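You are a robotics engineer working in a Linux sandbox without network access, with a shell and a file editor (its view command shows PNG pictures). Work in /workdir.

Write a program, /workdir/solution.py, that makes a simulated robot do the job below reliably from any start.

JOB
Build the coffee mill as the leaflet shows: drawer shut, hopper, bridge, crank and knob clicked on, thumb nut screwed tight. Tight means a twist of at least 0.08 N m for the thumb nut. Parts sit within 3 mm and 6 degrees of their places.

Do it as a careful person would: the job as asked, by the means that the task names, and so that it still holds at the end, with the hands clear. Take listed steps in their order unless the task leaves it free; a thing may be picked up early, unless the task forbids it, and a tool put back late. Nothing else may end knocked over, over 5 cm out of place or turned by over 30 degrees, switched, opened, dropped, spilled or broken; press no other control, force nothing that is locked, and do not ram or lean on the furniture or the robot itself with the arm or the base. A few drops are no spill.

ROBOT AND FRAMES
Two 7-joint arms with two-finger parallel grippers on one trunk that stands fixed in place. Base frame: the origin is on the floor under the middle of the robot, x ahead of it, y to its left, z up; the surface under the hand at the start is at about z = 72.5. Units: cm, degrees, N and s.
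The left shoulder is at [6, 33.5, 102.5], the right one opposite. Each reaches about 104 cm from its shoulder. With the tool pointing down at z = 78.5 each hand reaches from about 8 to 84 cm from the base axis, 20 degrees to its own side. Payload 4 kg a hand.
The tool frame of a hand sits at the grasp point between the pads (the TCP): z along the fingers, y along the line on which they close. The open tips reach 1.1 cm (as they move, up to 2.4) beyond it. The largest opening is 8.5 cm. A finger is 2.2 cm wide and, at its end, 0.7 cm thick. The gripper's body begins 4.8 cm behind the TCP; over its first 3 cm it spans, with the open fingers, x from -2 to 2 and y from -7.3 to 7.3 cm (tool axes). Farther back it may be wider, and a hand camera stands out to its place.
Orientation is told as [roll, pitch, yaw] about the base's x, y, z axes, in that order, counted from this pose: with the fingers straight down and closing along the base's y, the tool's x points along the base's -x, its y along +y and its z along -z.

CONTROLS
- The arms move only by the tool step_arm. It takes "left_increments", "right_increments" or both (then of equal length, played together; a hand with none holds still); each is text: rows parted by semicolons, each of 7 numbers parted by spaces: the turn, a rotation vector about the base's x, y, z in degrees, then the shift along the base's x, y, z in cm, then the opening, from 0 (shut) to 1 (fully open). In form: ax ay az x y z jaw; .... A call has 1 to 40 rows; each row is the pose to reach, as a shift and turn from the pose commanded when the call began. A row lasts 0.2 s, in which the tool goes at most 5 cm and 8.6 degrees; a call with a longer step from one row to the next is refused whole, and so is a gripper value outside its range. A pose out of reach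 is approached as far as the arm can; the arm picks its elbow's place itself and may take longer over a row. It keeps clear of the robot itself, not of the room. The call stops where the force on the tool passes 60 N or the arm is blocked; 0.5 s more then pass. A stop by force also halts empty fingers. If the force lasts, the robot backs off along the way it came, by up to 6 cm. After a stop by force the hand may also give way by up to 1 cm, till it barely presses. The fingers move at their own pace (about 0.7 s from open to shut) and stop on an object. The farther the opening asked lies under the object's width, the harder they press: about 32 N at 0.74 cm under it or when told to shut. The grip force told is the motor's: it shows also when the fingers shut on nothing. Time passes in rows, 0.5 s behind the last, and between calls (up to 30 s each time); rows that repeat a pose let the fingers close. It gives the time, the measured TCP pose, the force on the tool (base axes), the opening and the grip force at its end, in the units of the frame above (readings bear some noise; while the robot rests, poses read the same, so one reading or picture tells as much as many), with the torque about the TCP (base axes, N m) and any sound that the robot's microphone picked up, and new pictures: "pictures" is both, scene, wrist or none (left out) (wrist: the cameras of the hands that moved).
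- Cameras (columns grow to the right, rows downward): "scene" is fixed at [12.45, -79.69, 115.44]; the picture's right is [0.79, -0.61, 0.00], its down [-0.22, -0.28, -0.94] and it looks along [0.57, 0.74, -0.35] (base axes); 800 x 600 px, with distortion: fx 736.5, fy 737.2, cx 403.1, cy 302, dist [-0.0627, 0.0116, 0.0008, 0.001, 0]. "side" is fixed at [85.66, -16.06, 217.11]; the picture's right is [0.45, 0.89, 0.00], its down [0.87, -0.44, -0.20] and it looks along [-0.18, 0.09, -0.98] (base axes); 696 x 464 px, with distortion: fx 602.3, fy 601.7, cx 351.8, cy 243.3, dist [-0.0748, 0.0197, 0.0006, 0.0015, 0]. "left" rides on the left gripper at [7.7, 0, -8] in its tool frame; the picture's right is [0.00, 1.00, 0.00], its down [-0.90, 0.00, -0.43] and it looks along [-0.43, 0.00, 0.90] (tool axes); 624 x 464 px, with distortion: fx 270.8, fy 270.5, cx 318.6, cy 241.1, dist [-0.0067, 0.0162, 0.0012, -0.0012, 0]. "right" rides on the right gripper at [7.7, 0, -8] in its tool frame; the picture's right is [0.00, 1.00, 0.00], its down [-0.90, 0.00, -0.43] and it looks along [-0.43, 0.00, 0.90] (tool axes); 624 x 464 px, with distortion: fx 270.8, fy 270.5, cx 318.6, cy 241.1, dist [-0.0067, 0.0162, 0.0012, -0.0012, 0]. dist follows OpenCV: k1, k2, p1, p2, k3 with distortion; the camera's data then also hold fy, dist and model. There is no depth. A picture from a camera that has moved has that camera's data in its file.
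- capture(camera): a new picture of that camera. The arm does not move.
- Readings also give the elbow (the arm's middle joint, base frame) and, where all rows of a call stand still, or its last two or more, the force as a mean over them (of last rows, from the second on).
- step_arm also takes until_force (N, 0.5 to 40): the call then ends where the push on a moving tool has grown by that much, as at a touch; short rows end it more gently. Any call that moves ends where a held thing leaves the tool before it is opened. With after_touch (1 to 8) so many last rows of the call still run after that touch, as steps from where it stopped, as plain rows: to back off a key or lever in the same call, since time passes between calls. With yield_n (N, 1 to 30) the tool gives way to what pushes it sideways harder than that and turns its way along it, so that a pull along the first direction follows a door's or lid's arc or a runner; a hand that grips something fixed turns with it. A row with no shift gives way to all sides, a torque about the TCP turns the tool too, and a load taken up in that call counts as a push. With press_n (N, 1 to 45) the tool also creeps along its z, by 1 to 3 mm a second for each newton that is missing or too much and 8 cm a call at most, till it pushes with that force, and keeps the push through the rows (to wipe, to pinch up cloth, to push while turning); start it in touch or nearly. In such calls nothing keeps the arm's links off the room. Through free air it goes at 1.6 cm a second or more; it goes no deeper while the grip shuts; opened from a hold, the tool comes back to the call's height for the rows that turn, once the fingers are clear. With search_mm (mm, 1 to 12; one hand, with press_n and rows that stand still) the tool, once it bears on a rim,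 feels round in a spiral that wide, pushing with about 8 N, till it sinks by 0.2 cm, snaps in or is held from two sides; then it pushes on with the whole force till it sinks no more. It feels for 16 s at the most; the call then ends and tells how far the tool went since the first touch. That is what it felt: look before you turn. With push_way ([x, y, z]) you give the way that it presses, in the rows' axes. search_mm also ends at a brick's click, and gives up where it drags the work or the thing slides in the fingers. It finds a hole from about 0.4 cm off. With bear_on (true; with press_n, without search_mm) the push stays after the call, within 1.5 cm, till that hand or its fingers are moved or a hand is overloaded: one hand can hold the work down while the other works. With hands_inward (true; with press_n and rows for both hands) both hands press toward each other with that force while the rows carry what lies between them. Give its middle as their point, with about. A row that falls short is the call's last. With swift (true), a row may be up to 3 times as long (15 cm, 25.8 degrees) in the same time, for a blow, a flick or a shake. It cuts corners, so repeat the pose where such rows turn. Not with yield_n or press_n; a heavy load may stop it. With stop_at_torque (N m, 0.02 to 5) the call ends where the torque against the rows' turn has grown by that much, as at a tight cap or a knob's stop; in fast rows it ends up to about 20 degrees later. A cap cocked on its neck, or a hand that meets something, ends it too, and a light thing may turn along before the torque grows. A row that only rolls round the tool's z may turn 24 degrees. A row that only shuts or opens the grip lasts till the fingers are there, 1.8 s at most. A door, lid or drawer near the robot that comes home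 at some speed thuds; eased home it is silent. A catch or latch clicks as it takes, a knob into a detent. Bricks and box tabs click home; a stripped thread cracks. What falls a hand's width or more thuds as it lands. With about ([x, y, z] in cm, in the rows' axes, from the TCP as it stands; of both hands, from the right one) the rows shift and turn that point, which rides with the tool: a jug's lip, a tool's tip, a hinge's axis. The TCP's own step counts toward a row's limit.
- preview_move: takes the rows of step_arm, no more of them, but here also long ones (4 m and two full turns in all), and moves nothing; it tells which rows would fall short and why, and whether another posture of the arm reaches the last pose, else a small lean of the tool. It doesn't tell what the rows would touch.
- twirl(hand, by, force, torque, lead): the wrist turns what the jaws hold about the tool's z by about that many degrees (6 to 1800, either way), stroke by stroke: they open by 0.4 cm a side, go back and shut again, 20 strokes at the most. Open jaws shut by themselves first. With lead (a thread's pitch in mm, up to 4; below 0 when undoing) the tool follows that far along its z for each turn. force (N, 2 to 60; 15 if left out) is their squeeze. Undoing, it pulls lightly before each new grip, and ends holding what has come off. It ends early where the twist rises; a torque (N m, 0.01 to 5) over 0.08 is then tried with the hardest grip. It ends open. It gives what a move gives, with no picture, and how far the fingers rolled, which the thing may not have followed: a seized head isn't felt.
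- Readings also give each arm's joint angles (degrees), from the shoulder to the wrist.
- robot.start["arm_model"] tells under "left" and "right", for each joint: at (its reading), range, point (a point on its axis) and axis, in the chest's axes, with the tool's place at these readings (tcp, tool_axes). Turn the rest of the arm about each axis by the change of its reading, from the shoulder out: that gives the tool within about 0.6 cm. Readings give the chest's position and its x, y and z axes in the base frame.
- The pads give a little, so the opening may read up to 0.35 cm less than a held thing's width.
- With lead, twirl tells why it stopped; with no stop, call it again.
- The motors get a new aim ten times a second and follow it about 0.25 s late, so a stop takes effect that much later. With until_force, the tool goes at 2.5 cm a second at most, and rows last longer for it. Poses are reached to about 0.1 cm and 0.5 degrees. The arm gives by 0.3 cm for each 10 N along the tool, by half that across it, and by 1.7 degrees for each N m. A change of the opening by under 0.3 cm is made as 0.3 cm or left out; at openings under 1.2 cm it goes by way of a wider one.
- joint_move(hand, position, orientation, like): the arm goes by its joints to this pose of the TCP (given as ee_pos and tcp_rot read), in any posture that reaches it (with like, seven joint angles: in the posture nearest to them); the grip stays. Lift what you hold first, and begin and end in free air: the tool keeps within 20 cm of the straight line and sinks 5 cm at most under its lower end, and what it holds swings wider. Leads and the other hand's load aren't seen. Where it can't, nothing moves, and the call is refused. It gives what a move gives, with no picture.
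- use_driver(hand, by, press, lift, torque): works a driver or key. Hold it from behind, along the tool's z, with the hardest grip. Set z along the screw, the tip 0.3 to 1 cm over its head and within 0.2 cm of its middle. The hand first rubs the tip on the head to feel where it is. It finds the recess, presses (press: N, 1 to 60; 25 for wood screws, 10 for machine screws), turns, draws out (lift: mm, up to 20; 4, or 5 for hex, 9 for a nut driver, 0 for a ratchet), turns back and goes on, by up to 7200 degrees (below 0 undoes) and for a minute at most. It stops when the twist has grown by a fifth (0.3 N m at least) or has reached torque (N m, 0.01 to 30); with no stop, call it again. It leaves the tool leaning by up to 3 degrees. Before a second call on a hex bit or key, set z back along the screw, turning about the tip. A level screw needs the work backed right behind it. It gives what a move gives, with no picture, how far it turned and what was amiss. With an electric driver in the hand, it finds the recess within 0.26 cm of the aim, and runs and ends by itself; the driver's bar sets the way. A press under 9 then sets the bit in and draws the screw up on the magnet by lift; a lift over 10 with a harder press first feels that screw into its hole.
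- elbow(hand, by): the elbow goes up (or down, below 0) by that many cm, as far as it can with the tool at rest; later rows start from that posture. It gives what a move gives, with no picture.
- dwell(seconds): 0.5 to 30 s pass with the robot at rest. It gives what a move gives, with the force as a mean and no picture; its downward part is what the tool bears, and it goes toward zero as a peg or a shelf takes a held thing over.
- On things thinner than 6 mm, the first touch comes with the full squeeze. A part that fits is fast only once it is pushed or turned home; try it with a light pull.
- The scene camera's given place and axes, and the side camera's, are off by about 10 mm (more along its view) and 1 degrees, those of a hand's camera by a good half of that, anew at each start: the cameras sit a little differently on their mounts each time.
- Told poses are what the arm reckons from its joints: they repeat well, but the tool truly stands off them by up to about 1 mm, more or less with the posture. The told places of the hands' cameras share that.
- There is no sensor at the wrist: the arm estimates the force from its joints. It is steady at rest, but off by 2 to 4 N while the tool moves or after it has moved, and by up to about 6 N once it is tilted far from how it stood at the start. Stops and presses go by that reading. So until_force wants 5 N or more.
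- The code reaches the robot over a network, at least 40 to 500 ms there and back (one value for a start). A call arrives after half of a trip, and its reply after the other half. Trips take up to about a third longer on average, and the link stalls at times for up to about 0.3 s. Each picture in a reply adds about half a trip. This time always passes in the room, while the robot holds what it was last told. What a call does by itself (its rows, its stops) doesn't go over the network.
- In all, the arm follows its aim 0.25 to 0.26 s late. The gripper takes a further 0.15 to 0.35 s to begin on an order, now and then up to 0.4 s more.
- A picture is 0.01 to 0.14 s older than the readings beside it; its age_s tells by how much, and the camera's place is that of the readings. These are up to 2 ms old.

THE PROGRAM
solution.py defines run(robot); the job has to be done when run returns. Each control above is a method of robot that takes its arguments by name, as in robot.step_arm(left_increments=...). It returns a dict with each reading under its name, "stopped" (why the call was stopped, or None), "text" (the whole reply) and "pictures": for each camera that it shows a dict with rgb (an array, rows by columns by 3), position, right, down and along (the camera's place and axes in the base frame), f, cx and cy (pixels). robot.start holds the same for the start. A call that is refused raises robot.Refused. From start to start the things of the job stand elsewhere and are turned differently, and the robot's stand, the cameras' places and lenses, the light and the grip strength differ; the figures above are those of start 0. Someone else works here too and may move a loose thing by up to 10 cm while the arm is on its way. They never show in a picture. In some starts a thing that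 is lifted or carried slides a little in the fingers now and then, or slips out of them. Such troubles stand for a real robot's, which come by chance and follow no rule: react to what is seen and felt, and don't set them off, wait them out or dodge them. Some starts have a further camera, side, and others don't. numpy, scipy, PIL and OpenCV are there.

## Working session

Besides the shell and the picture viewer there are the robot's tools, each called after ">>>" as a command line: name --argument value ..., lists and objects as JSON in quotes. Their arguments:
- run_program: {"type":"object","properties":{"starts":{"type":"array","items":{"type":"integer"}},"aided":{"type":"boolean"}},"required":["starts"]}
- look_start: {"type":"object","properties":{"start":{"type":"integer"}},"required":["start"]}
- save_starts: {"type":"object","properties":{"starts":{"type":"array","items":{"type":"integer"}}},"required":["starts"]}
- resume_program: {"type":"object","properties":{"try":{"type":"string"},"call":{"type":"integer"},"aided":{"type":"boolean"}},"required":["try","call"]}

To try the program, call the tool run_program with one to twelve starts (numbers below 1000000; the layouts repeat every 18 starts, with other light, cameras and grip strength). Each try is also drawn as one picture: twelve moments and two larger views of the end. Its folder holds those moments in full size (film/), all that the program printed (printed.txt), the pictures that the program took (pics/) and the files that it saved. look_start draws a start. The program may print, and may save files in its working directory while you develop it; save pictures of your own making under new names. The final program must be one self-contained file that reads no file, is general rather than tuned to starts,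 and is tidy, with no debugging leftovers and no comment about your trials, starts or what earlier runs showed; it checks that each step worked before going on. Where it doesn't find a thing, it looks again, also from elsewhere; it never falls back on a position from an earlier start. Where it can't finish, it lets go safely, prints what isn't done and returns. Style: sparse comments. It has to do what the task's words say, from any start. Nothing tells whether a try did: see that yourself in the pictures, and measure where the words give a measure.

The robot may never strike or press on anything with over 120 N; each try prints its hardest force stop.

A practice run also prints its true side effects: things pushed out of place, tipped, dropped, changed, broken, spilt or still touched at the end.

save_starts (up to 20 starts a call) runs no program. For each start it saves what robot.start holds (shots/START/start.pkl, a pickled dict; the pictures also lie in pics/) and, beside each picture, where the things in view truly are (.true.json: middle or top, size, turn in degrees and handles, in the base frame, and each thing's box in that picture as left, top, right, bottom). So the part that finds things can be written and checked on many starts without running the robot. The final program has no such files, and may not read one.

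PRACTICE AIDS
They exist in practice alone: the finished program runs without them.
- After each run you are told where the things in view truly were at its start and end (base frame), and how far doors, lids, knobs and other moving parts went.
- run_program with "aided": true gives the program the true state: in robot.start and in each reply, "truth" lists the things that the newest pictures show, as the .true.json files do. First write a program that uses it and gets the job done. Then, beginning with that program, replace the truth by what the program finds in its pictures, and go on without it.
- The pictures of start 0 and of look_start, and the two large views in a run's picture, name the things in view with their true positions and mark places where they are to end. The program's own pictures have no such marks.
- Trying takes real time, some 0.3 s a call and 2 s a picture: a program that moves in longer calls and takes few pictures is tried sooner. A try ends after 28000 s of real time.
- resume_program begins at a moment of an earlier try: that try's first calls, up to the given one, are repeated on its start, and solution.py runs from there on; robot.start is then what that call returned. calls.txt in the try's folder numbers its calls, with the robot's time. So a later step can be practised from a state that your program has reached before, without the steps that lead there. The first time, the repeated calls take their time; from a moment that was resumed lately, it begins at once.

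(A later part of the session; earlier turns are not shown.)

```bash
cd /workdir && ls && wc -l src/*.py && cat src/f_job.py
```

```text
__pycache__
an_drawer.py
build.py
dev.py
devtail.py
ed.py
hook_stock.py
lg.sh
mc.py
mc1.txt
mc2.txt
mont.py
mounts.pkl
old
old2
ov
pics
runs
shots
show.py
sm.py
solution.py
src
src_035
start0
state.pkl
t.py
t1.py
t2.py
t3.py
t4.py
truth.py
v
  103 src/a_geometry.py
  187 src/b_shapes.py
  213 src/c_vision.py
  200 src/d_scene.py
  219 src/e_robot.py
  543 src/f_job.py
 1465 total
from e_robot import *


# ---------------------------------------------------------------- the job

SURE = 0.45
WHOLE_TABLE = (55, 0) + tiles(25, 55)


class Job:
    def __init__(self, robot):
        self.link = Link(robot)
        self.parts = make_parts()
        self.case, self.drawer, self.ring, self.spindle, self.hopper, self.bridge, self.collar, self.crank, self.nut, self.knob = self.parts
        self.scene = Scene(self.parts)
        self.left, self.right = self.hands = [Hand(self.link, name, self.scene) for name in ("left", "right")]
        self.mill, self.done = [self.case], []
        self.chance, self.boldness, self.shaken = np.random.default_rng(0), 0.0, False

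    def other(self, hand):
        return self.right if hand is self.left else self.left

    def use(self, hand):
        self.other(hand).park()
        return hand

    def turns(self):
        return sorted(self.hands, key=lambda hand: hand.parked)

    def nearer(self, point):
        return self.left if point[1] > self.case.pose.p[1] / 2 else self.right

    # ------------------------------------------------------------ looking

    def overview(self, hand):
        views = []
        for x, y in ((42, 36), (58, 36), (60, 12), (42, 12)):
            self.use(hand).travel(tool_pose((x, hand.side * y, TABLE + 25.5)))
            views.append(hand.look())
        return views

    def board_views(self, hand):
        middle = self.scene.boards[hand is self.right].middle
        views = (self.use(hand).look_at(middle + (x, 0, 0), 28, yaw, 0) for x, yaw in ((-6, 100), (12, 100), (13, 15), (-9, 15)))
        return [view for view in views if view]

    def take_stock(self):
        scene = self.scene
        for thing in scene.things:
            thing.pose = None
        far = [view for hand in self.turns() for view in self.overview(hand)]
        for board in scene.boards:
            scene.place(board, far, WHOLE_TABLE)
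        scene.place(self.case, far, scene.centre() + tiles(10, 10))
        close, near = [], {}
        for hand in self.turns():
            close += self.calibrate(hand, far)
            near[hand.side] = self.board_views(hand)
        self.find_front(far + close)
        scene.place(scene.leaflet, far + near[1] + near[-1], scene.centre() + (35, 0) + tiles(15, 20))
        for thing in scene.backdrop:
            thing.pose = fit(thing.shape, thing.pose, far + near[1] + near[-1], LEVEL, (12, 8, 5, 3, 2))
        for beaker in scene.beakers:
            beaker.pose = scene.spot(beaker, near[-1], scene.boards[1].middle[:2] + (20, -25) + tiles(20, 10))
        for part in sorted(self.parts[1:], key=lambda p: -p.shape.radius):
            area = scene.boards[part.side < 0].middle[:2] + tiles(20, 20)
            part.pose = scene.spot(part, near[part.side], area, TABLE + 0.5 * (part is self.spindle))
            if part is self.spindle and part.pose:
                scene.socket.pose = flat(*part.pose.p[:2], TABLE + 1.0)

    def calibrate(self, hand, far):
        """Corrects the camera's mount from views of the case's lid."""
        views = self.use(hand).survey(self.case.pose @ (0, 0, 8.2), 18, ((2, 0, -22), (0, 0, 0), (6, 90, 0), (0, 90, 22), (0, 180, 0)))
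        before = hand.mount.copy()
        pose = fit(LID, self.case.pose, views, LEVEL, (24, 16, 10, 6, 4, 3), calibrate=True)
        pose = fit(LID, pose, views + [view for view in far if view.mount is hand.mount], LEVEL, (12, 8, 5, 3, 2, 2, 1.5, 1.5), calibrate=True)
        if len(views) < 4 or match(LID, pose, views) < 0.45:
            hand.mount[:] = before
            raise Trouble("the case is not where it was seen")
        self.case.pose = pose
        return views

    def find_front(self, views):
        """Turns the case's pose so that its front is the face with the brass label, or else a face that was not seen."""
        def evidence(pose):
            facing = [view for view in views if unit(view.told.p - pose @ LABEL.mean(0)) @ pose.R[:, 1] < -0.2]
            contrasts = np.array([(view.tint_at(pose @ LABEL) - view.tint_at(pose @ BESIDE_LABEL)) @ (0, -1, 1) for view in facing])
            return np.nansum(np.minimum(contrasts, 0.8) - 0.25) / (len(facing) + 1)

        self.case.pose = max((self.case.pose @ spin(angle) for angle in self.case.spins(90)), key=evidence)

    def follow_mill(self, views, trust=1.0):
        """Measures the case anew, and moves what is on it along. Returns how far that was."""
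        old = self.case.pose
        views = self.scene.open_views(views, old @ (0, 0, 6), [self.case] + [hand.load for hand in self.hands])
        if max(view.clear[view.cells(old @ LID.points)].mean() for view in views) < 0.25:
            return 0.0
        pose = fit(LID, old, views, LEVEL, (8, 5, 3, 2, 1.5))
        score = match(LID, pose, views)
        for turns, reach, step, blur in ((span(6, 2), 2, 0.2, 2), (span(45, 5), 12, 0.5, 4)):
            if blur == 2 or score < 0.45:
                starts = search(LID, [old @ spin(a) for a in turns], grid(span(reach, step), span(reach, step), [0]), views, blur, blur, reach / 8)
                pose, score = max((pose, score + 0.05), best_fit(LID, starts + [pose], views, LEVEL), key=lambda found: found[1])
        if score < 0.4:
            raise Trouble("the mill is not where it was")
        shift, twist = pose.p - old.p, wrap(pose.yaw - old.yaw, 90)
        trust = trust if norm(shift) < 0.4 and abs(twist) < 2.5 else 1
        self.case.pose = flat(*(old.p + trust * shift)[:2], TABLE, old.yaw + trust * twist)
        for part in self.mill[1:]:
            part.pose = self.case.pose @ old.inv() @ part.pose
        return norm(shift) + abs(twist) / 8

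    def inspect(self, hand, part, guess):
        middle = guess @ part.shape.middle
        views = self.scene.open_views(hand.survey(middle, 14 + 1.2 * part.shape.radius), middle, [part, self.scene.socket])
        fits = [self.scene.refine(part, guess, views)]
        if guess is not part.pose or fits[0][1] < SURE:
            fits += self.scene.other_rests(part, fits[0][0], views)
        return max(fits, key=lambda found: found[1])

    def guesses(self, part):
        """Places to look for the part: where it was, then round there and on the lid, then all over the table."""
        def likeliest(views, area, count):
            found = self.scene.detect(part, views, area, part.rests)
            found += self.scene.detect(part, views, self.case.pose.p[:2] + tiles(5, 5), part.rests, TABLE + 7.8)
            return [pose for pose, _ in sorted(found, key=lambda item: -item[1])[:count]]

        if part.pose:
            part.last = part.middle
            yield part.pose
        if part.last is not None:
            centre = np.array([*np.clip(part.last[:2], (30, -55), (80, 55)), TABLE])
            views = self.use(self.nearer(centre)).survey(centre, 30, ((0, 15, 12), (0, 105, 0), (0, 195, 12)))
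            yield from likeliest(views, centre[:2] + tiles(20, 20), 2)
        yield from likeliest([view for hand in self.turns() for view in self.overview(hand) + self.board_views(hand)], WHOLE_TABLE, 4)

    def find(self, part):
        best = None, 0.35
        for guess in self.guesses(part):
            try:
                found = self.inspect(self.use(self.nearer(guess @ part.shape.middle)), part, guess)
            except Trouble:
                continue
            best = max(best, found, key=lambda item: item[1])
            if best[1] > SURE:
                break
        part.pose = best[0]
        if not part.pose:
            raise Trouble(f"the {part.name} was not found")

    # ------------------------------------------------------------ picking up and setting down

    def ranked(self, options):
        return sorted(options, key=lambda option: option[0] + self.boldness * self.chance.random())

    def place_for(self, hand, part, hold, grip, places):
        """The easiest of the places for that grip, with its cost. A place is a cost and the part's poses on the way there."""
        best = np.inf, None
        for cost, poses in self.ranked(places):
            tools, gaps = [pose @ grip for pose in poses], (hold.width, min(OPEN, hold.width + 1.2))
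            if cost < best[0] - 0.5 and tools[0].tilt > 80 and all(hand.room(tool, gap, [part]) > 0 for tool in tools for gap in gaps):
                cost += hand.arm.strain(*tools) + self.boldness * self.chance.random()
                best = min(best, (cost, poses[0]), key=lambda option: option[0])
        return best

    def plan(self, hand, part, places):
        """The easiest hold, grip and place that work together, or None."""
        best = np.inf, None
        grips = [(cost + (180 - tilt) / 30, hold, grip) for cost, hold, grip in part.grips() if (tilt := (part.pose @ grip).tilt) > 85]
        for cost, hold, grip in self.ranked(grips):
            tool = part.pose @ grip
            if cost > best[0] - 1.2:
                break
            if hand.room(tool, hold.width, [part]) <= 0 or any(hand.room(tool.backed(d), hold.opening) <= 0 for d in (0, 1, 2, 4, 6)):
                continue
            cost += hand.arm.strain(tool, tool.backed(5))
            cost += 2 * max(0, 0.6 - hand.room(tool.backed(1), hold.opening, [part]))
            if cost < best[0] - 0.4:
                extra, place = self.place_for(hand, part, hold, grip, places(part, hold, grip))
                best = min(best, (cost + extra, (hand, part, hold, grip, place)), key=lambda option: option[0])
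        return best[1]

    def seat_places(self, part, hold, grip):
        outs = hold.drop + part.slack, part.entry + 1.5
        return [(hold.drop, [self.seat(part, out) @ spin(angle) for out in outs]) for angle in part.spins(20)]

    def rest_places(self, part, hold, grip):
        """On a free spot, as nearly upright as the grip allows."""
        spot, lean = Pose(self.scene.free_ground(part)), unit(swing(grip.R[:, 2], -UP))
        return [(tilt / 5, [spot @ spin(angle) @ part.lying(lean * tilt)]) for tilt, angle in grid(np.arange(0, 106, 15), np.arange(0, 360, 30))]

    def pick(self, hand, part, hold, grip):
        tool = part.pose @ grip
        self.use(hand).travel(hand.free_spot(tool, -tool.R[:, 2], hold.opening, 5), hold.opening)
        views = self.scene.open_views([hand.look()], part.middle, [part, self.scene.socket])
        again = fit(part.shape, part.pose, views, LEVEL)
        if match(part.shape, again, views) < 0.2 or norm(again @ part.shape.middle - part.middle) > 0.6:
            raise Trouble(f"the {part.name} has moved")
        hand.run(line(hand.aim, tool.backed(1), 1.2) + line(tool.backed(1), tool, 0.35), until_force=8)
        if norm(hand.at.p - tool.p) > 0.35:
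            raise Trouble(f"the fingers met something on the way to the {part.name}")
        hand.grip(0)
        if abs(hand.gap - hold.width) > min(0.45, 0.7 * hold.width):
            raise Trouble(f"the fingers did not get hold of the {part.name}")
        hand.load, hand.hold, hand.held = part, hold, grip.inv()
        hand.withdraw(UP, 0.7)

    def put_down(self, hand, pose):
        tool = pose @ hand.held.inv()
        hand.travel(hand.free_spot(tool, UP, hand.gap))
        hand.go(tool.raised(-0.05), 0.3, until_force=7)
        hand.release()

    def pushes(self, part):
        """Costs, points within the part and directions of pushes that give it more room."""
        scene, points = self.scene, part.pose @ part.shape.points[::4]
        under = [part] + scene.boards * int(points[:, 2].min() > TABLE + 0.6)
        for angle in range(0, 360, 30):
            way = spin(angle) @ (1, 0, 0)
            now, *later = (scene.clearance(points + d * way, under) for d in range(4))
            if np.min(later) > min(now.min(), 0) - 0.1:
                cost = 0.4 * min(norm(part.middle + 3 * way - board.middle) for board in scene.boards) - 3 * np.log(later[-1].clip(0) + 0.3).mean()
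                for point in part.pose @ part.shape.inside:
                    yield cost + 0.3 * point[2] + 0.3 * abs(np.cross(way, point - part.middle)[2]), point, angle

    def plan_push(self, hand, part):
        """Where the shut finger tips begin and end the best push, or None."""
        tips = hand_points(0)[0]
        for _, point, angle in self.ranked(self.pushes(part)):
            way = spin(angle) @ (1, 0, 0)
            for lean, yaw in itertools.product([(0, 0, 0)] + [spin(angle + a) @ (25, 0, 0) for a in range(0, 360, 90)], (90, 270, 0, 180)):
                touch = tool_pose(point - 0.25 * UP, angle + yaw, lean).backed(tip_reach(0))
                if hand.room(touch, 0, [part]) > 0.1:
                    first = next(tool for d in np.arange(1, 30, 0.5) if part.shape.depth(part.pose.inv() @ (tool := touch.moved(-d * way)) @ tips).max() < -0.5)
                    way_in = [first.backed(d) for d in (6, 4, 2, 0)] + [first.moved(d * way) for d in (1, 2, 3, 4)]
                    if all(hand.room(tool, 0, [part]) > 0.1 for tool in way_in) and hand.arm.strain(way_in[0], way_in[-1]) < 2.6:
                        return first, way_in[-1]
        return None

    def nudge(self, hand, part):
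        push = self.plan_push(hand, part)
        if not push:
            raise Trouble(f"the {part.name} cannot be reached")
        self.use(hand).travel(push[0].backed(6), 0.0)
        if not hand.go(push[0], 0.7, until_force=8):
            hand.go(push[1], 0.4, until_force=8)
            hand.go(hand.aim.moved(0.15 * (push[0].p - push[1].p)))
        hand.go(hand.aim.backed(6))

    def check_grip(self, hand, views):
        """Measures whether the load has slid down or swung round between the pads. Returns about how far."""
        tool = spin(np.degrees(np.arctan2(*hand.at.R[:2, 1]))) @ Pose(R=hand.at.R)
        shape, views, pivot = hand.load.shape, [view.held_at(tool) for view in views], tool @ (0, 0, tip_reach(hand.gap) - 0.6)
        old = tool @ hand.held
        held = fit(shape, old, views, GRIPPED, (4, 3, 2, 1.5), pivot)
        slid = search(shape, [held.turned((0, a, 0), pivot) for a in span(24, 2)], np.outer(span(1.5, 0.1), UP), views, 2, 3, 0.2)
        other, score = best_fit(shape, [held] + slid, views, GRIPPED, pivot)
        if score < 0.18 - 0.1 * self.boldness:
            raise Trouble(f"the {hand.load.name} has shifted in the fingers")
        held = other if score > match(shape, held, views) + 0.08 else held
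        change = max(norm(held @ old.inv() @ pivot - pivot), norm(turn_of(held.R @ old.R.T)) / 7)
        if change > 0.28:
            hand.held = tool.inv() @ held
        return change

    # ------------------------------------------------------------ the case

    def bench_cost(self, pose):
        """How poor a place this is for building, with the case's front to the robot."""
        scene, boards = self.scene, self.scene.boards
        foot = pose @ grid(span(6.5, 1.3), span(6.5, 1.3), [0.5])
        lane = pose @ grid(span(4.5, 1.5), np.arange(-20, -6, 1.5), [2.5])
        from_boards = scene.clearance(foot, [thing for thing in scene.things if thing not in boards]).min()
        from_parts = scene.clearance(np.concatenate([foot, lane]), [self.case, *boards]).min()
        if from_boards < 0.3 or from_parts < 1.0:
            return np.inf
        strain = max(hand.arm.strain(tool_pose(pose @ (0, 0, 23), 70 * hand.side)) for hand in self.hands)
        astray = max(0, abs(pose.p[0] - scene.centre()[0] - 2) - 3)
        return 2 * strain + 0.25 * astray + 0.3 * max(0, 1.5 - from_boards) + 0.2 * max(0, 7 - from_parts) + abs(wrap(pose.yaw + 90)) / 40

    def place_case(self):
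        case = self.case
        spots = [flat(x, y, TABLE, -90) for x, y in self.scene.centre() + grid(np.arange(-7.5, 10, 1.5), span(9, 1.5))]
        bench = min(spots, key=self.bench_cost)
        for _ in range(4):
            hand = self.use(self.left if case.pose.p[1] > 0 else self.right)
            views = hand.survey(case.pose @ (0, 0, 8.2), 18, ((2, 0, -22), (0, 90, 0), (0, 180, 0)))
            self.follow_mill(views)
            if abs(wrap(case.pose.yaw + 90)) < 12:
                self.find_front(views)
            if abs(wrap(case.pose.yaw + 90)) < 12 and self.bench_cost(case.pose) <= self.bench_cost(bench) + 0.6:
                return
            plan = self.plan(hand, case, lambda *_: [(0, [bench])]) or self.plan(self.other(hand), case, lambda *_: [(0, [bench])])
            if not plan:
                raise Trouble("the case cannot be taken")
            self.pick(*plan[:4])
            self.put_down(plan[0], bench)
        raise Trouble("the case does not stand right")

    # ------------------------------------------------------------ fitting parts

    def seat(self, part, out=0.0):
        """Where the part belongs, or that far out from there."""
        pose = self.case.pose @ Pose(part.seat + np.multiply(part.way, out))
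        if part in (self.nut, self.knob):
            return flat(*(self.crank.pose @ (part.seat[0], 0, 1.2))[:2], pose.p[2], pose.yaw)
        if part in (self.collar, self.crank) or part is self.bridge and out > 1:
            axis = self.spindle.pose @ (0, 0, min(11, pose.p[2] + 0.5 - self.spindle.pose.p[2]))
            return flat(*axis[:2], pose.p[2], pose.yaw)
        return pose

    def astray(self, part):
        """How far the part is from its seat; infinite where it is askew."""
        twist = abs(wrap(part.pose.yaw - self.case.pose.yaw, part.period)) if part in (self.drawer, self.bridge) else 0
        return norm(part.pose.p - self.seat(part).p) if part.pose.tilt < 10 and twist < 6 else np.inf

    def slide_in(self, hand, part, tool):
        """Slides the held drawer half way in, just above the case's floor."""
        hand.go(tool(part.entry + 0.4).raised(0.13), 0.6)
        hand.go(tool(4.5).raised(0.13), 0.4, until_force=7)
        return norm(hand.at.p - tool(4.5).p) < 1.0

    def lower(self, hand, part, tool):
        """Brings the held part down to its seat, feeling for the way where it catches."""
        def out_now():
            return hand.at.p[2] - tool(0).p[2]

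        end, enough = hand.hold.drop - 0.15, hand.hold.drop + part.slack + 0.3 * (part in (self.ring, self.spindle))
        hand.go(tool(part.entry + 0.4), 0.6)
        for _ in range(3):
            rows = [hand.aim]
            for out in [1.8, 0.9, end] if part is self.bridge else [end]:
                if end <= out < out_now():
                    rows += line(rows[-1], tool(out), 0.2)
            hand.run(rows, until_force=7)
            before = out_now()
            if before < enough or part is self.knob:
                break
            hand.play([hand.aim] * 3, press_n=9, search_mm=4, push_way=[0, 0, -1])
            if not enough < out_now() < before - 0.15:
                break
        return out_now() < enough

    def insert(self, hand, part, angle):
        def tool(out):
            return self.seat(part, out).moved(asides[0]) @ spin(angle) @ hand.held.inv()

        asides, above = [np.zeros(3)] * 2 + [spin(a) @ (0, 0.15, 0) for a in (0, 120, 240)], part.entry + 1.5
        for _ in range(6):
            hand.travel(hand.free_spot(tool(above).moved(np.array([0, 10 * hand.side, 0])), UP, hand.gap, 0))
            views = [hand.look()]
            hand.travel(tool(above))
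            views.append(hand.look())
            slid = self.check_grip(hand, views)
            moved = self.follow_mill([view.without([(part.shape, view.tool @ hand.held)]) for view in views], 0.5 * (hand.at.tilt > 140))
            if max(slid, moved) > 0.8:
                continue
            if (self.slide_in if part is self.drawer else self.lower)(hand, part, tool):
                hand.release()
                return self.mill.append(part)
            hand.go(tool(above), 0.6)
            asides = asides[1:] + asides[:1]
        raise Trouble(f"the {part.name} does not go in")

    def fetch(self, part):
        """Puts the part on the mill; one that lies badly is first set down in a better way, or pushed."""
        for _ in range(6):
            self.find(part)
            hands = [self.nearer(part.middle)]
            if not part.snap and self.astray(part) < part.slack:
                self.mill.append(part)
                return hands[0]
            hands += [self.other(hands[0])] * int(abs(part.middle[1] - self.case.pose.p[1]) < 15)
            plans = ((self.plan(hand, part, places), places) for places in (self.seat_places, self.rest_places) for hand in hands)
            plan, places = next((item for item in plans if item[0]), (None, None))
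            if plan:
                hand, *_, place = plan
                self.pick(*plan[:4])
                if places == self.seat_places:
                    self.insert(hand, part, place.yaw - self.seat(part).yaw)
                    return hand
                self.put_down(hand, place)
            else:
                self.nudge(hands[0], part)
            part.pose, part.last = None, part.middle
        raise Trouble(f"the {part.name} cannot be taken as it lies")

    def set_tips(self, hand, point, gap, yaws):
        """Brings the finger tips straight down to the point."""
        tools = [tool_pose(point + UP * tip_reach(gap), yaw) for yaw in yaws]
        tool = min(tools, key=lambda t: hand.arm.strain(t) + norm(turn_of(t.R @ hand.aim.R.T)) / 200 + 9 * (hand.room(t.raised(0.3), gap) < 0))
        hand.travel(hand.free_spot(tool, UP, gap), gap)
        hand.go(tool, 0.6, until_force=8)

    def press_home(self, hand, part):
        gap, height = part.snap
        self.set_tips(hand, part.pose @ (0, 0, height) + UP * 0.4, gap, part.pose.yaw + np.arange(0, 360, 180 if part.period else 15))
        for force in (18, 28, 38):
            if not self.link.clicks:
                hand.play([hand.aim] * 7, press_n=force)
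        hand.withdraw()
        if not self.link.clicks:
            self.mill.remove(part)
            raise Trouble(f"the {part.name} has not clicked")

    def shut_drawer(self, hand):
        tips = self.drawer.pose @ (0, -2.9 - 1.1 - 0.8, 1.2)
        self.set_tips(hand, tips, 0.0, self.case.pose.yaw + np.array([90, 270]))
        home = self.case.pose @ (0, self.drawer.seat[1] - 2.9 - 1.1 + 0.25, 0)
        hand.go(Pose((*home[:2], hand.aim.p[2]), hand.aim.R), 0.3, until_force=12)
        hand.go(hand.aim.moved(-1.5 * self.case.pose.R[:, 1]), 1.0)
        self.drawer.pose = self.seat(self.drawer)
        hand.withdraw()

    def turn_crank(self, hand, heading, tolerance):
        for _ in range(6):
            if self.measure(self.use(hand), self.crank) > 0.6:
                raise Trouble("the crank was not seen in its place")
            crank = self.crank.pose
            angle = np.clip(wrap(heading - crank.yaw), -45, 45)
            if abs(angle) < tolerance:
                return
            self.set_tips(hand, crank @ (3.9, 0, 0.3), 3.0, crank.yaw + np.array([0, 180]))
            hand.grip(1.35)
            hand.run([hand.aim.turned((0, 0, a), crank.p) for a in np.linspace(0, angle, 12)], until_force=8)
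            hand.grip(3.0)
            for part in self.mill[self.mill.index(self.crank):]:
                part.pose = part.pose.turned((0, 0, angle), crank.p)
            hand.withdraw()
        raise Trouble("the crank does not turn")

    def screw_nut(self):
        """The right hand bars the crank while the left one turns the nut."""
        self.turn_crank(self.left, -90, 15)
        self.left.park()
        bar = (flat(*self.crank.pose.p, self.crank.pose.yaw) @ spin(90) @ tool_pose((-2.1, -7.6, 0), 0, (60, 0, 0))).backed(tip_reach(0))
        self.right.travel(bar.backed(4), 0.0)
        self.right.go(bar, 1.0, until_force=8)
        self.set_tips(self.left, np.array([*self.nut.pose.p[:2], self.seat(self.nut).p[2] + 0.7]), 3.6, [60])
        for _ in range(5):
            reply = self.left.read(self.link("twirl", hand="left", by=720, force=15, torque=0.15, lead=1.0))
            tight = "torque" in (reply["stopped"] or "")
            if tight:
                break
        self.left.aim, self.left.jaw = self.left.at, self.left.gap
        self.left.withdraw()
        self.right.go(self.right.aim.moved(-0.5 * self.crank.pose.R[:, 1]).backed(4), 1.0)
        if not tight:
            raise Trouble("the nut is not tight")

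    def measure(self, hand, part):
        """Looks at the mill and tells how far the part is from its seat; infinite if it is not there."""
        angles = ((0, 0, -20), (0, 40, -10)) if part is self.drawer else ((0, 15, 0), (0, 115, 0))
        views = hand.survey(self.seat(part) @ (0, 0, part.shape.high[2]), 19, angles)
        self.follow_mill(views)
        if part in (self.spindle, self.hopper, self.bridge, self.collar):
            self.spindle.pose, score = self.measure_lean(views)
        if part is not self.spindle:
            shape = {self.drawer: PULL, self.ring: RING.piece(2, 1.9, 4)}.get(part, part.shape)
            views = [view.without([(LID, self.case.pose)] * (part is self.drawer)) for view in views]
            seat, outs = self.seat(part), np.outer(np.arange(0, part.slack + 0.3, 0.1), self.case.pose.R @ part.way)
            starts = search(shape, [seat @ spin(a) for a in {self.crank: span(180, 2), self.bridge: span(20, 2)}.get(part, [0])], outs, views, 2, 3, 0.3)
            part.pose, score = best_fit(shape, starts + [seat], views, SLIDING if part is self.drawer else SEATED)
        return self.astray(part) if score > 0.28 else np.inf

    def measure_lean(self, views):
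        foot = self.case.pose @ Pose(self.spindle.seat)
        shape = TIP if self.bridge in self.mill else SHAFT
        most = 1.5 if self.bridge in self.mill else 6
        leaning = [foot.turned((a, b, 0), foot.p) for a, b in grid(span(most, most / 4), span(most, most / 4))]
        starts = search(shape, leaning, np.zeros((1, 3)), views, 2, 3, 0.2)
        return best_fit(shape, [foot] + starts, views, (0.01, 0.01, 0.01, 3, 3, 0.1), foot.p)

    def mount(self, part):
        if self.shaken:
            self.follow_mill(self.use(self.turns()[0]).survey(self.case.middle, 32))
            if self.mill == [self.case]:
                self.place_case()
        hand = self.use(self.fetch(part) if part not in self.mill else self.left if part.side > 0 else self.right)
        out = self.measure(hand, part)
        if out > part.slack + 0.1 and not (part.snap and self.link.clicks):
            self.mill.remove(part)
            raise Trouble(f"the {part.name} is not in its place")
        if part is self.drawer and out > 0.2:
            self.shut_drawer(hand)
        elif part is self.nut:
            self.screw_nut()
        elif part.snap and not self.link.clicks:
            self.press_home(hand, part)
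        else:
            return
        if self.measure(self.use(hand), part) > 0.25 and not part.snap:
            raise Trouble(f"the {part.name} is not home")
        if part is self.nut:
            self.measure(hand, self.crank)

    # ------------------------------------------------------------ the whole

    def recover(self):
        for hand in self.hands:
            part = hand.load
            if part:
                place = part.pose
                if part.middle[2] > TABLE + 7.5:
                    place = self.place_for(hand, part, hand.hold, hand.held.inv(), self.rest_places(part, hand.hold, hand.held.inv()))[1] or place
                self.put_down(hand, place)
            elif not hand.parked and hand.room(hand.aim) < 1.0:
                hand.grip(min(OPEN, hand.gap + 1.5))
                hand.withdraw()

    def persist(self, step, *args, tries=12):
        """Repeats the step until it works, choosing more freely after each failure that was not a slip."""
        self.boldness, self.shaken = 0.0, False
        for _ in range(tries):
            try:
                self.recover()
                step(*args)
                return True
            except Trouble as trouble:
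                print(f"Trouble: {trouble}.")
                self.boldness, self.shaken = min(2.5, self.boldness + 0.4 * (not isinstance(trouble, Slip))), True
        return False

    def stand_clear(self):
        for hand in self.hands:
            hand.park()

    def build(self):
        if self.persist(self.take_stock, tries=3) and self.persist(self.place_case):
            for part in [part for part in self.parts[1:] if part not in self.done]:
                self.link.clicks = 0
                if not self.persist(self.mount, part):
                    break
                self.done.append(part)
            else:
                self.persist(self.turn_crank, self.right, self.case.pose.yaw, 3, tries=2)
        self.persist(self.stand_clear, tries=2)
        missing = [part.name for part in self.parts[1:] if part not in self.done]
        print("Not done: " + ", ".join(missing) if missing else "The coffee mill is built.")


def run(robot):
    Job(robot).build()
```

```bash
cd /workdir && cat src/e_robot.py
```

```text
from d_scene import *


# ---------------------------------------------------------------- arms

EASY = np.array([-20.0, 40.0, -45.0, 75.0, 25.0, 75.0, 70.0])


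class Arm:
    def __init__(self, model, chest):
        self.zero = np.array(model["at"])
        self.low, self.high = np.array(model["range"], float).T + np.outer((1, -1), (4, 4, 4, 12, 4, 4, 4))
        self.points, self.axes = chest @ model["point"], np.array(model["axis"]) @ chest.R.T
        self.tool = chest @ Pose(model["tcp"], np.array(model["tool_axes"]).T)
        self.roll_sense = np.sign(self.axes[6] @ self.tool.R[:, 2])

    def forward(self, joints):
        moved, points, axes = Pose(), [], []
        for point, axis, angle in zip(self.points, self.axes, joints - self.zero):
            points.append(moved @ point)
            axes.append(moved.R @ axis)
            R = turn(axis * angle)
            moved = moved @ Pose(point - R @ point, R)
        return moved @ self.tool, np.array(points), np.array(axes)

    def solve(self, target, joints, any_roll=False):
        """The posture that the arm comes to from these joint angles, or None."""
        joints, free = np.array(joints, float), np.ones(7)
        for _ in range(30):
            tool, points, axes = self.forward(joints)
            twist = swing(tool.R[:, 2], target.R[:, 2]) if any_roll else turn_of(target.R @ tool.R.T)
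            miss = np.concatenate([target.p - tool.p, 30 * np.radians(twist)])
            if norm(miss) < 0.3:
                joints[6] = wrap(joints[6] + self.roll_sense * Pose(R=tool.R.T @ target.R).yaw)
                return joints
            slopes = np.hstack([np.cross(axes, tool.p - points), 30 * axes]).T * free
            step = np.degrees(slopes.T @ np.linalg.solve(slopes @ slopes.T + 2 * np.eye(6), miss))
            wanted = joints + step * min(1, 15 / max(np.abs(step).max(), 1e-9))
            joints = np.clip(wanted, self.low, self.high)
            free = np.where(wanted != joints, 0.2, free)
        return None

    def strain(self, *poses):
        """How awkward these poses are for the arm; infinite where one is out of reach."""
        joints, worst = EASY, 0.0
        for pose in poses:
            joints = self.solve(pose, joints, any_roll=True)
            if joints is None or abs(joints[6]) > 160:
                return np.inf
            worst = max(worst, norm(joints - EASY) / 120 + max(0, 30 - joints[3]) / 15 + max(0, abs(joints[5]) - 100) / 15)
        return worst

    def follows(self, poses, joints):
        for pose in poses:
            joints = self.solve(pose, joints)
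            if joints is None:
                return False
        return True


def line(a, b, step, angle=8.0, long_way=False):
    """Poses from a to b; the tool may roll the long way round."""
    tip = swing(a.R[:, 2], b.R[:, 2])
    roll = Pose(R=(turn(tip) @ a.R).T @ b.R).yaw
    roll -= np.copysign(360, roll) * long_way
    count = int(np.ceil(max(norm(b.p - a.p) / step, np.hypot(norm(tip), roll) / angle, 1)))
    return [Pose(a.p + (b.p - a.p) * k, turn(tip * k) @ a.R @ turn((0, 0, roll * k))) for k in np.arange(1, count + 1) / count]


class Link:
    """Calls the robot's controls and counts the clicks that it hears."""

    def __init__(self, robot):
        self.robot, self.clicks = robot, 0

    def __call__(self, control, **arguments):
        try:
            reply = getattr(self.robot, control)(**arguments)
        except self.robot.Refused as refusal:
            raise Trouble(f"{control} was refused: {refusal}")
        self.clicks += any("heard" in text and ("snap" in text or "click" in text) for text in reply.get("text", "").split("\n"))
        return reply


class Hand:
    def __init__(self, link, name, scene):
        self.link, self.name, self.scene, robot = link, name, scene, link.robot
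        self.side = 1 if name == "left" else -1
        self.arm = Arm(robot.start["arm_model"][name], Pose(robot.start["chest position"], np.array(robot.start["chest axes"]).T))
        self.mount, self.offset = np.zeros(6), np.zeros(3)
        self.load = self.hold = self.held = None
        self.parked = False
        self.read(robot.start)
        self.aim, self.jaw = self.at, self.gap

    def read(self, reply):
        rot = Rotation.from_euler("xyz", reply[self.name + "_tcp_rot"], degrees=True).as_matrix()
        self.at = Pose(np.array(reply[self.name + "_ee_pos"]) + self.offset, rot @ TOOL_DOWN)
        self.gap = reply[self.name + "_finger_gap"]
        self.joints = np.array(reply[self.name + "_joint angles"])
        return reply

    def play(self, poses, jaw=None, **options):
        """Runs the poses as rows and tells whether they were cut short."""
        self.jaw, self.parked = self.jaw if jaw is None else jaw, False
        opening = np.clip(self.jaw / OPEN, 0, 1)
        rows = "; ".join(" ".join(f"{v:.3f}" for v in (*turn_of(p.R @ self.aim.R.T), *(p.p - self.aim.p), opening)) for p in poses)
        reply = self.read(self.link("step_arm", **{self.name + "_increments": rows}, **options))
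        cut = bool(reply["stopped"]) or "out of reach" in reply["text"] or norm(self.at.p - poses[-1].p) > 0.8
        self.aim = self.at if cut or "press_n" in options else poses[-1]
        if self.load and ("left the tool" in reply["text"] or self.gap < 0.5 * self.hold.width):
            part, self.load = self.load, None
            part.pose, part.last = None, self.at @ self.held @ part.shape.middle
            raise Slip(f"the {part.name} slipped out of the fingers")
        return cut

    def run(self, poses, jaw=None, **options):
        size = 40 if all(norm(turn_of(pose.R @ poses[0].R.T)) < 80 for pose in poses) else 21
        return any(self.play(poses[k:k + size], jaw, **options) for k in range(0, len(poses), size))

    def go(self, target, speed=2.0, jaw=None, **options):
        return self.run(line(self.aim, target, speed, min(8, 5 * speed)), jaw, **options)

    def grip(self, gap):
        self.play([self.aim], gap)

    def spread(self, gap):
        """Sets the empty fingers, first backing off to where that touches nothing."""
        if not self.load and abs(gap - self.jaw) > 0.2:
            spots = (self.aim.backed(d) for d in np.arange(0, 12, 0.5))
            spot = next((s for s in spots if all(self.room(s, g) > 0.6 for g in np.linspace(self.gap, gap, 4))), self.aim.raised(8))
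            if norm(spot.p - self.aim.p) > 0:
                self.go(spot)
            self.grip(gap)

    def room(self, tool, gap=None, skip=()):
        """How much room the hand and its load have to spare at that pose."""
        points, need = hand_points(round(self.gap if gap is None else gap, 1))
        spare = (self.scene.room(tool @ points, [*skip, self.load]) - need).min()
        if self.load:
            spare = min(spare, self.scene.room(tool @ self.held @ self.load.shape.points[::4], [*skip, self.load]).min())
        return spare

    def route(self, target):
        """Rows along the lowest free way to the target, or None."""
        least = min(1.0, self.room(self.aim), self.room(target)) - 0.1
        for rise in (0, 2, 4, 7, 11, 16, 22) if self.room(target) > -0.2 else ():
            for way in (UP, np.array([-0.6, 0, 0.8]))[:1 + (rise > 0)]:
                for first, second in ((1, 0), (0, 1), (1, 1))[:3 if rise else 1]:
                    a, b = self.aim.moved(way * rise * first), target.moved(way * rise * second)
                    for long_way in (False, True):
                        def path(step, angle):
                            return (line(self.aim, a, step) * first * (rise > 0) + line(a, b, step, angle, long_way)
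                                    + line(b, target, step) * second)

                        rows = path(2.5 if self.load else 4.5, 8)
                        if self.arm.follows(rows, self.joints):
                            if all(self.room(pose) > least for pose in path(1.0, 4)):
                                return rows
                            break
        return None

    def travel(self, target, gap=OPEN):
        self.spread(gap)
        rows = self.route(target)
        if rows is None or self.run(rows + rows[-1:]):
            raise Trouble(f"the {self.name} hand found no free way")

    def free_spot(self, pose, way, gap, least=1.0):
        """The nearest pose along the way from there with a finger's breadth to spare."""
        spots = (pose.moved(way * d) for d in np.arange(least, 12, 0.5))
        return next((spot for spot in spots if self.room(spot, gap) > 1.0), pose.moved(way * max(least, 4)))

    def withdraw(self, way=None, speed=1.5):
        return self.go(self.free_spot(self.aim, -self.aim.R[:, 2] if way is None else way, self.gap), speed)

    def release(self):
        part, self.load = self.load, None
        part.pose = self.at @ self.held
        self.grip(min(OPEN, self.hold.width + 1.2))
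        self.withdraw()

    def park(self):
        if not self.parked:
            for way in (UP, (-0.6, 0, 0.8), (-0.9, 0, 0.4)):
                high = self.aim.moved(np.multiply(way, max(0, TABLE + 29 - self.aim.p[2]) / way[2]))
                if self.arm.follows(line(self.aim, high, 4), self.joints):
                    break
            self.go(high, 4.5)
            self.read(self.link("joint_move", hand=self.name, position=[36.0, 42.0 * self.side, TABLE + 33],
                                orientation=[0.0, 0.0, 70.0 * self.side], like=[-55.0, 20.0, -55.0, 100.0, 15.0, 75.0, 110.0]))
            self.aim, self.parked = self.at, True

    def look(self):
        view = View(self.link("capture", camera=self.name)["pictures"][self.name], self.mount, self.gap)
        self.offset += 0.3 * (view.tool.p - self.at.p)
        self.aim = self.at = view.tool
        return view

    def look_at(self, point, distance, yaw, pitch):
        """A view of the point, with the tool leaning or farther off where it must; None if there is no such place."""
        self.spread(OPEN)
        outward = np.cross(unit((point - self.arm.points[0]) * (1, 1, 0)), UP)
        for extra, lean, more in sorted(grid((0, 3, 7, 12), (0, 15, 30, 45), (0, 30)), key=lambda o: o[0] / 3 + o[1] / 15 + o[2] / 20):
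            R = turn(outward * lean) @ turn((0, 0, self.side * (yaw + more))) @ turn((0, pitch, 0)) @ TOOL_DOWN
            pose = Pose(point - R @ (CAMERA @ (0, 0, distance + extra)), R)
            rows = self.room(pose) > 1.2 and self.arm.strain(pose) < 2.6 and self.route(pose)
            if rows:
                self.run(rows + rows[-1:])
                return self.look()
        return None

    def survey(self, point, distance, angles=((0, 15, 0), (0, 135, 0))):
        """Views of the point; each angle is an extra distance, a yaw and a pitch."""
        angles = angles[::-1] if self.joints[6] < 70 else angles
        views = [view for view in (self.look_at(point, distance + extra, yaw, pitch) for extra, yaw, pitch in angles) if view]
        if not views:
            raise Trouble(f"the {self.name} hand cannot get a view there")
        return views
```

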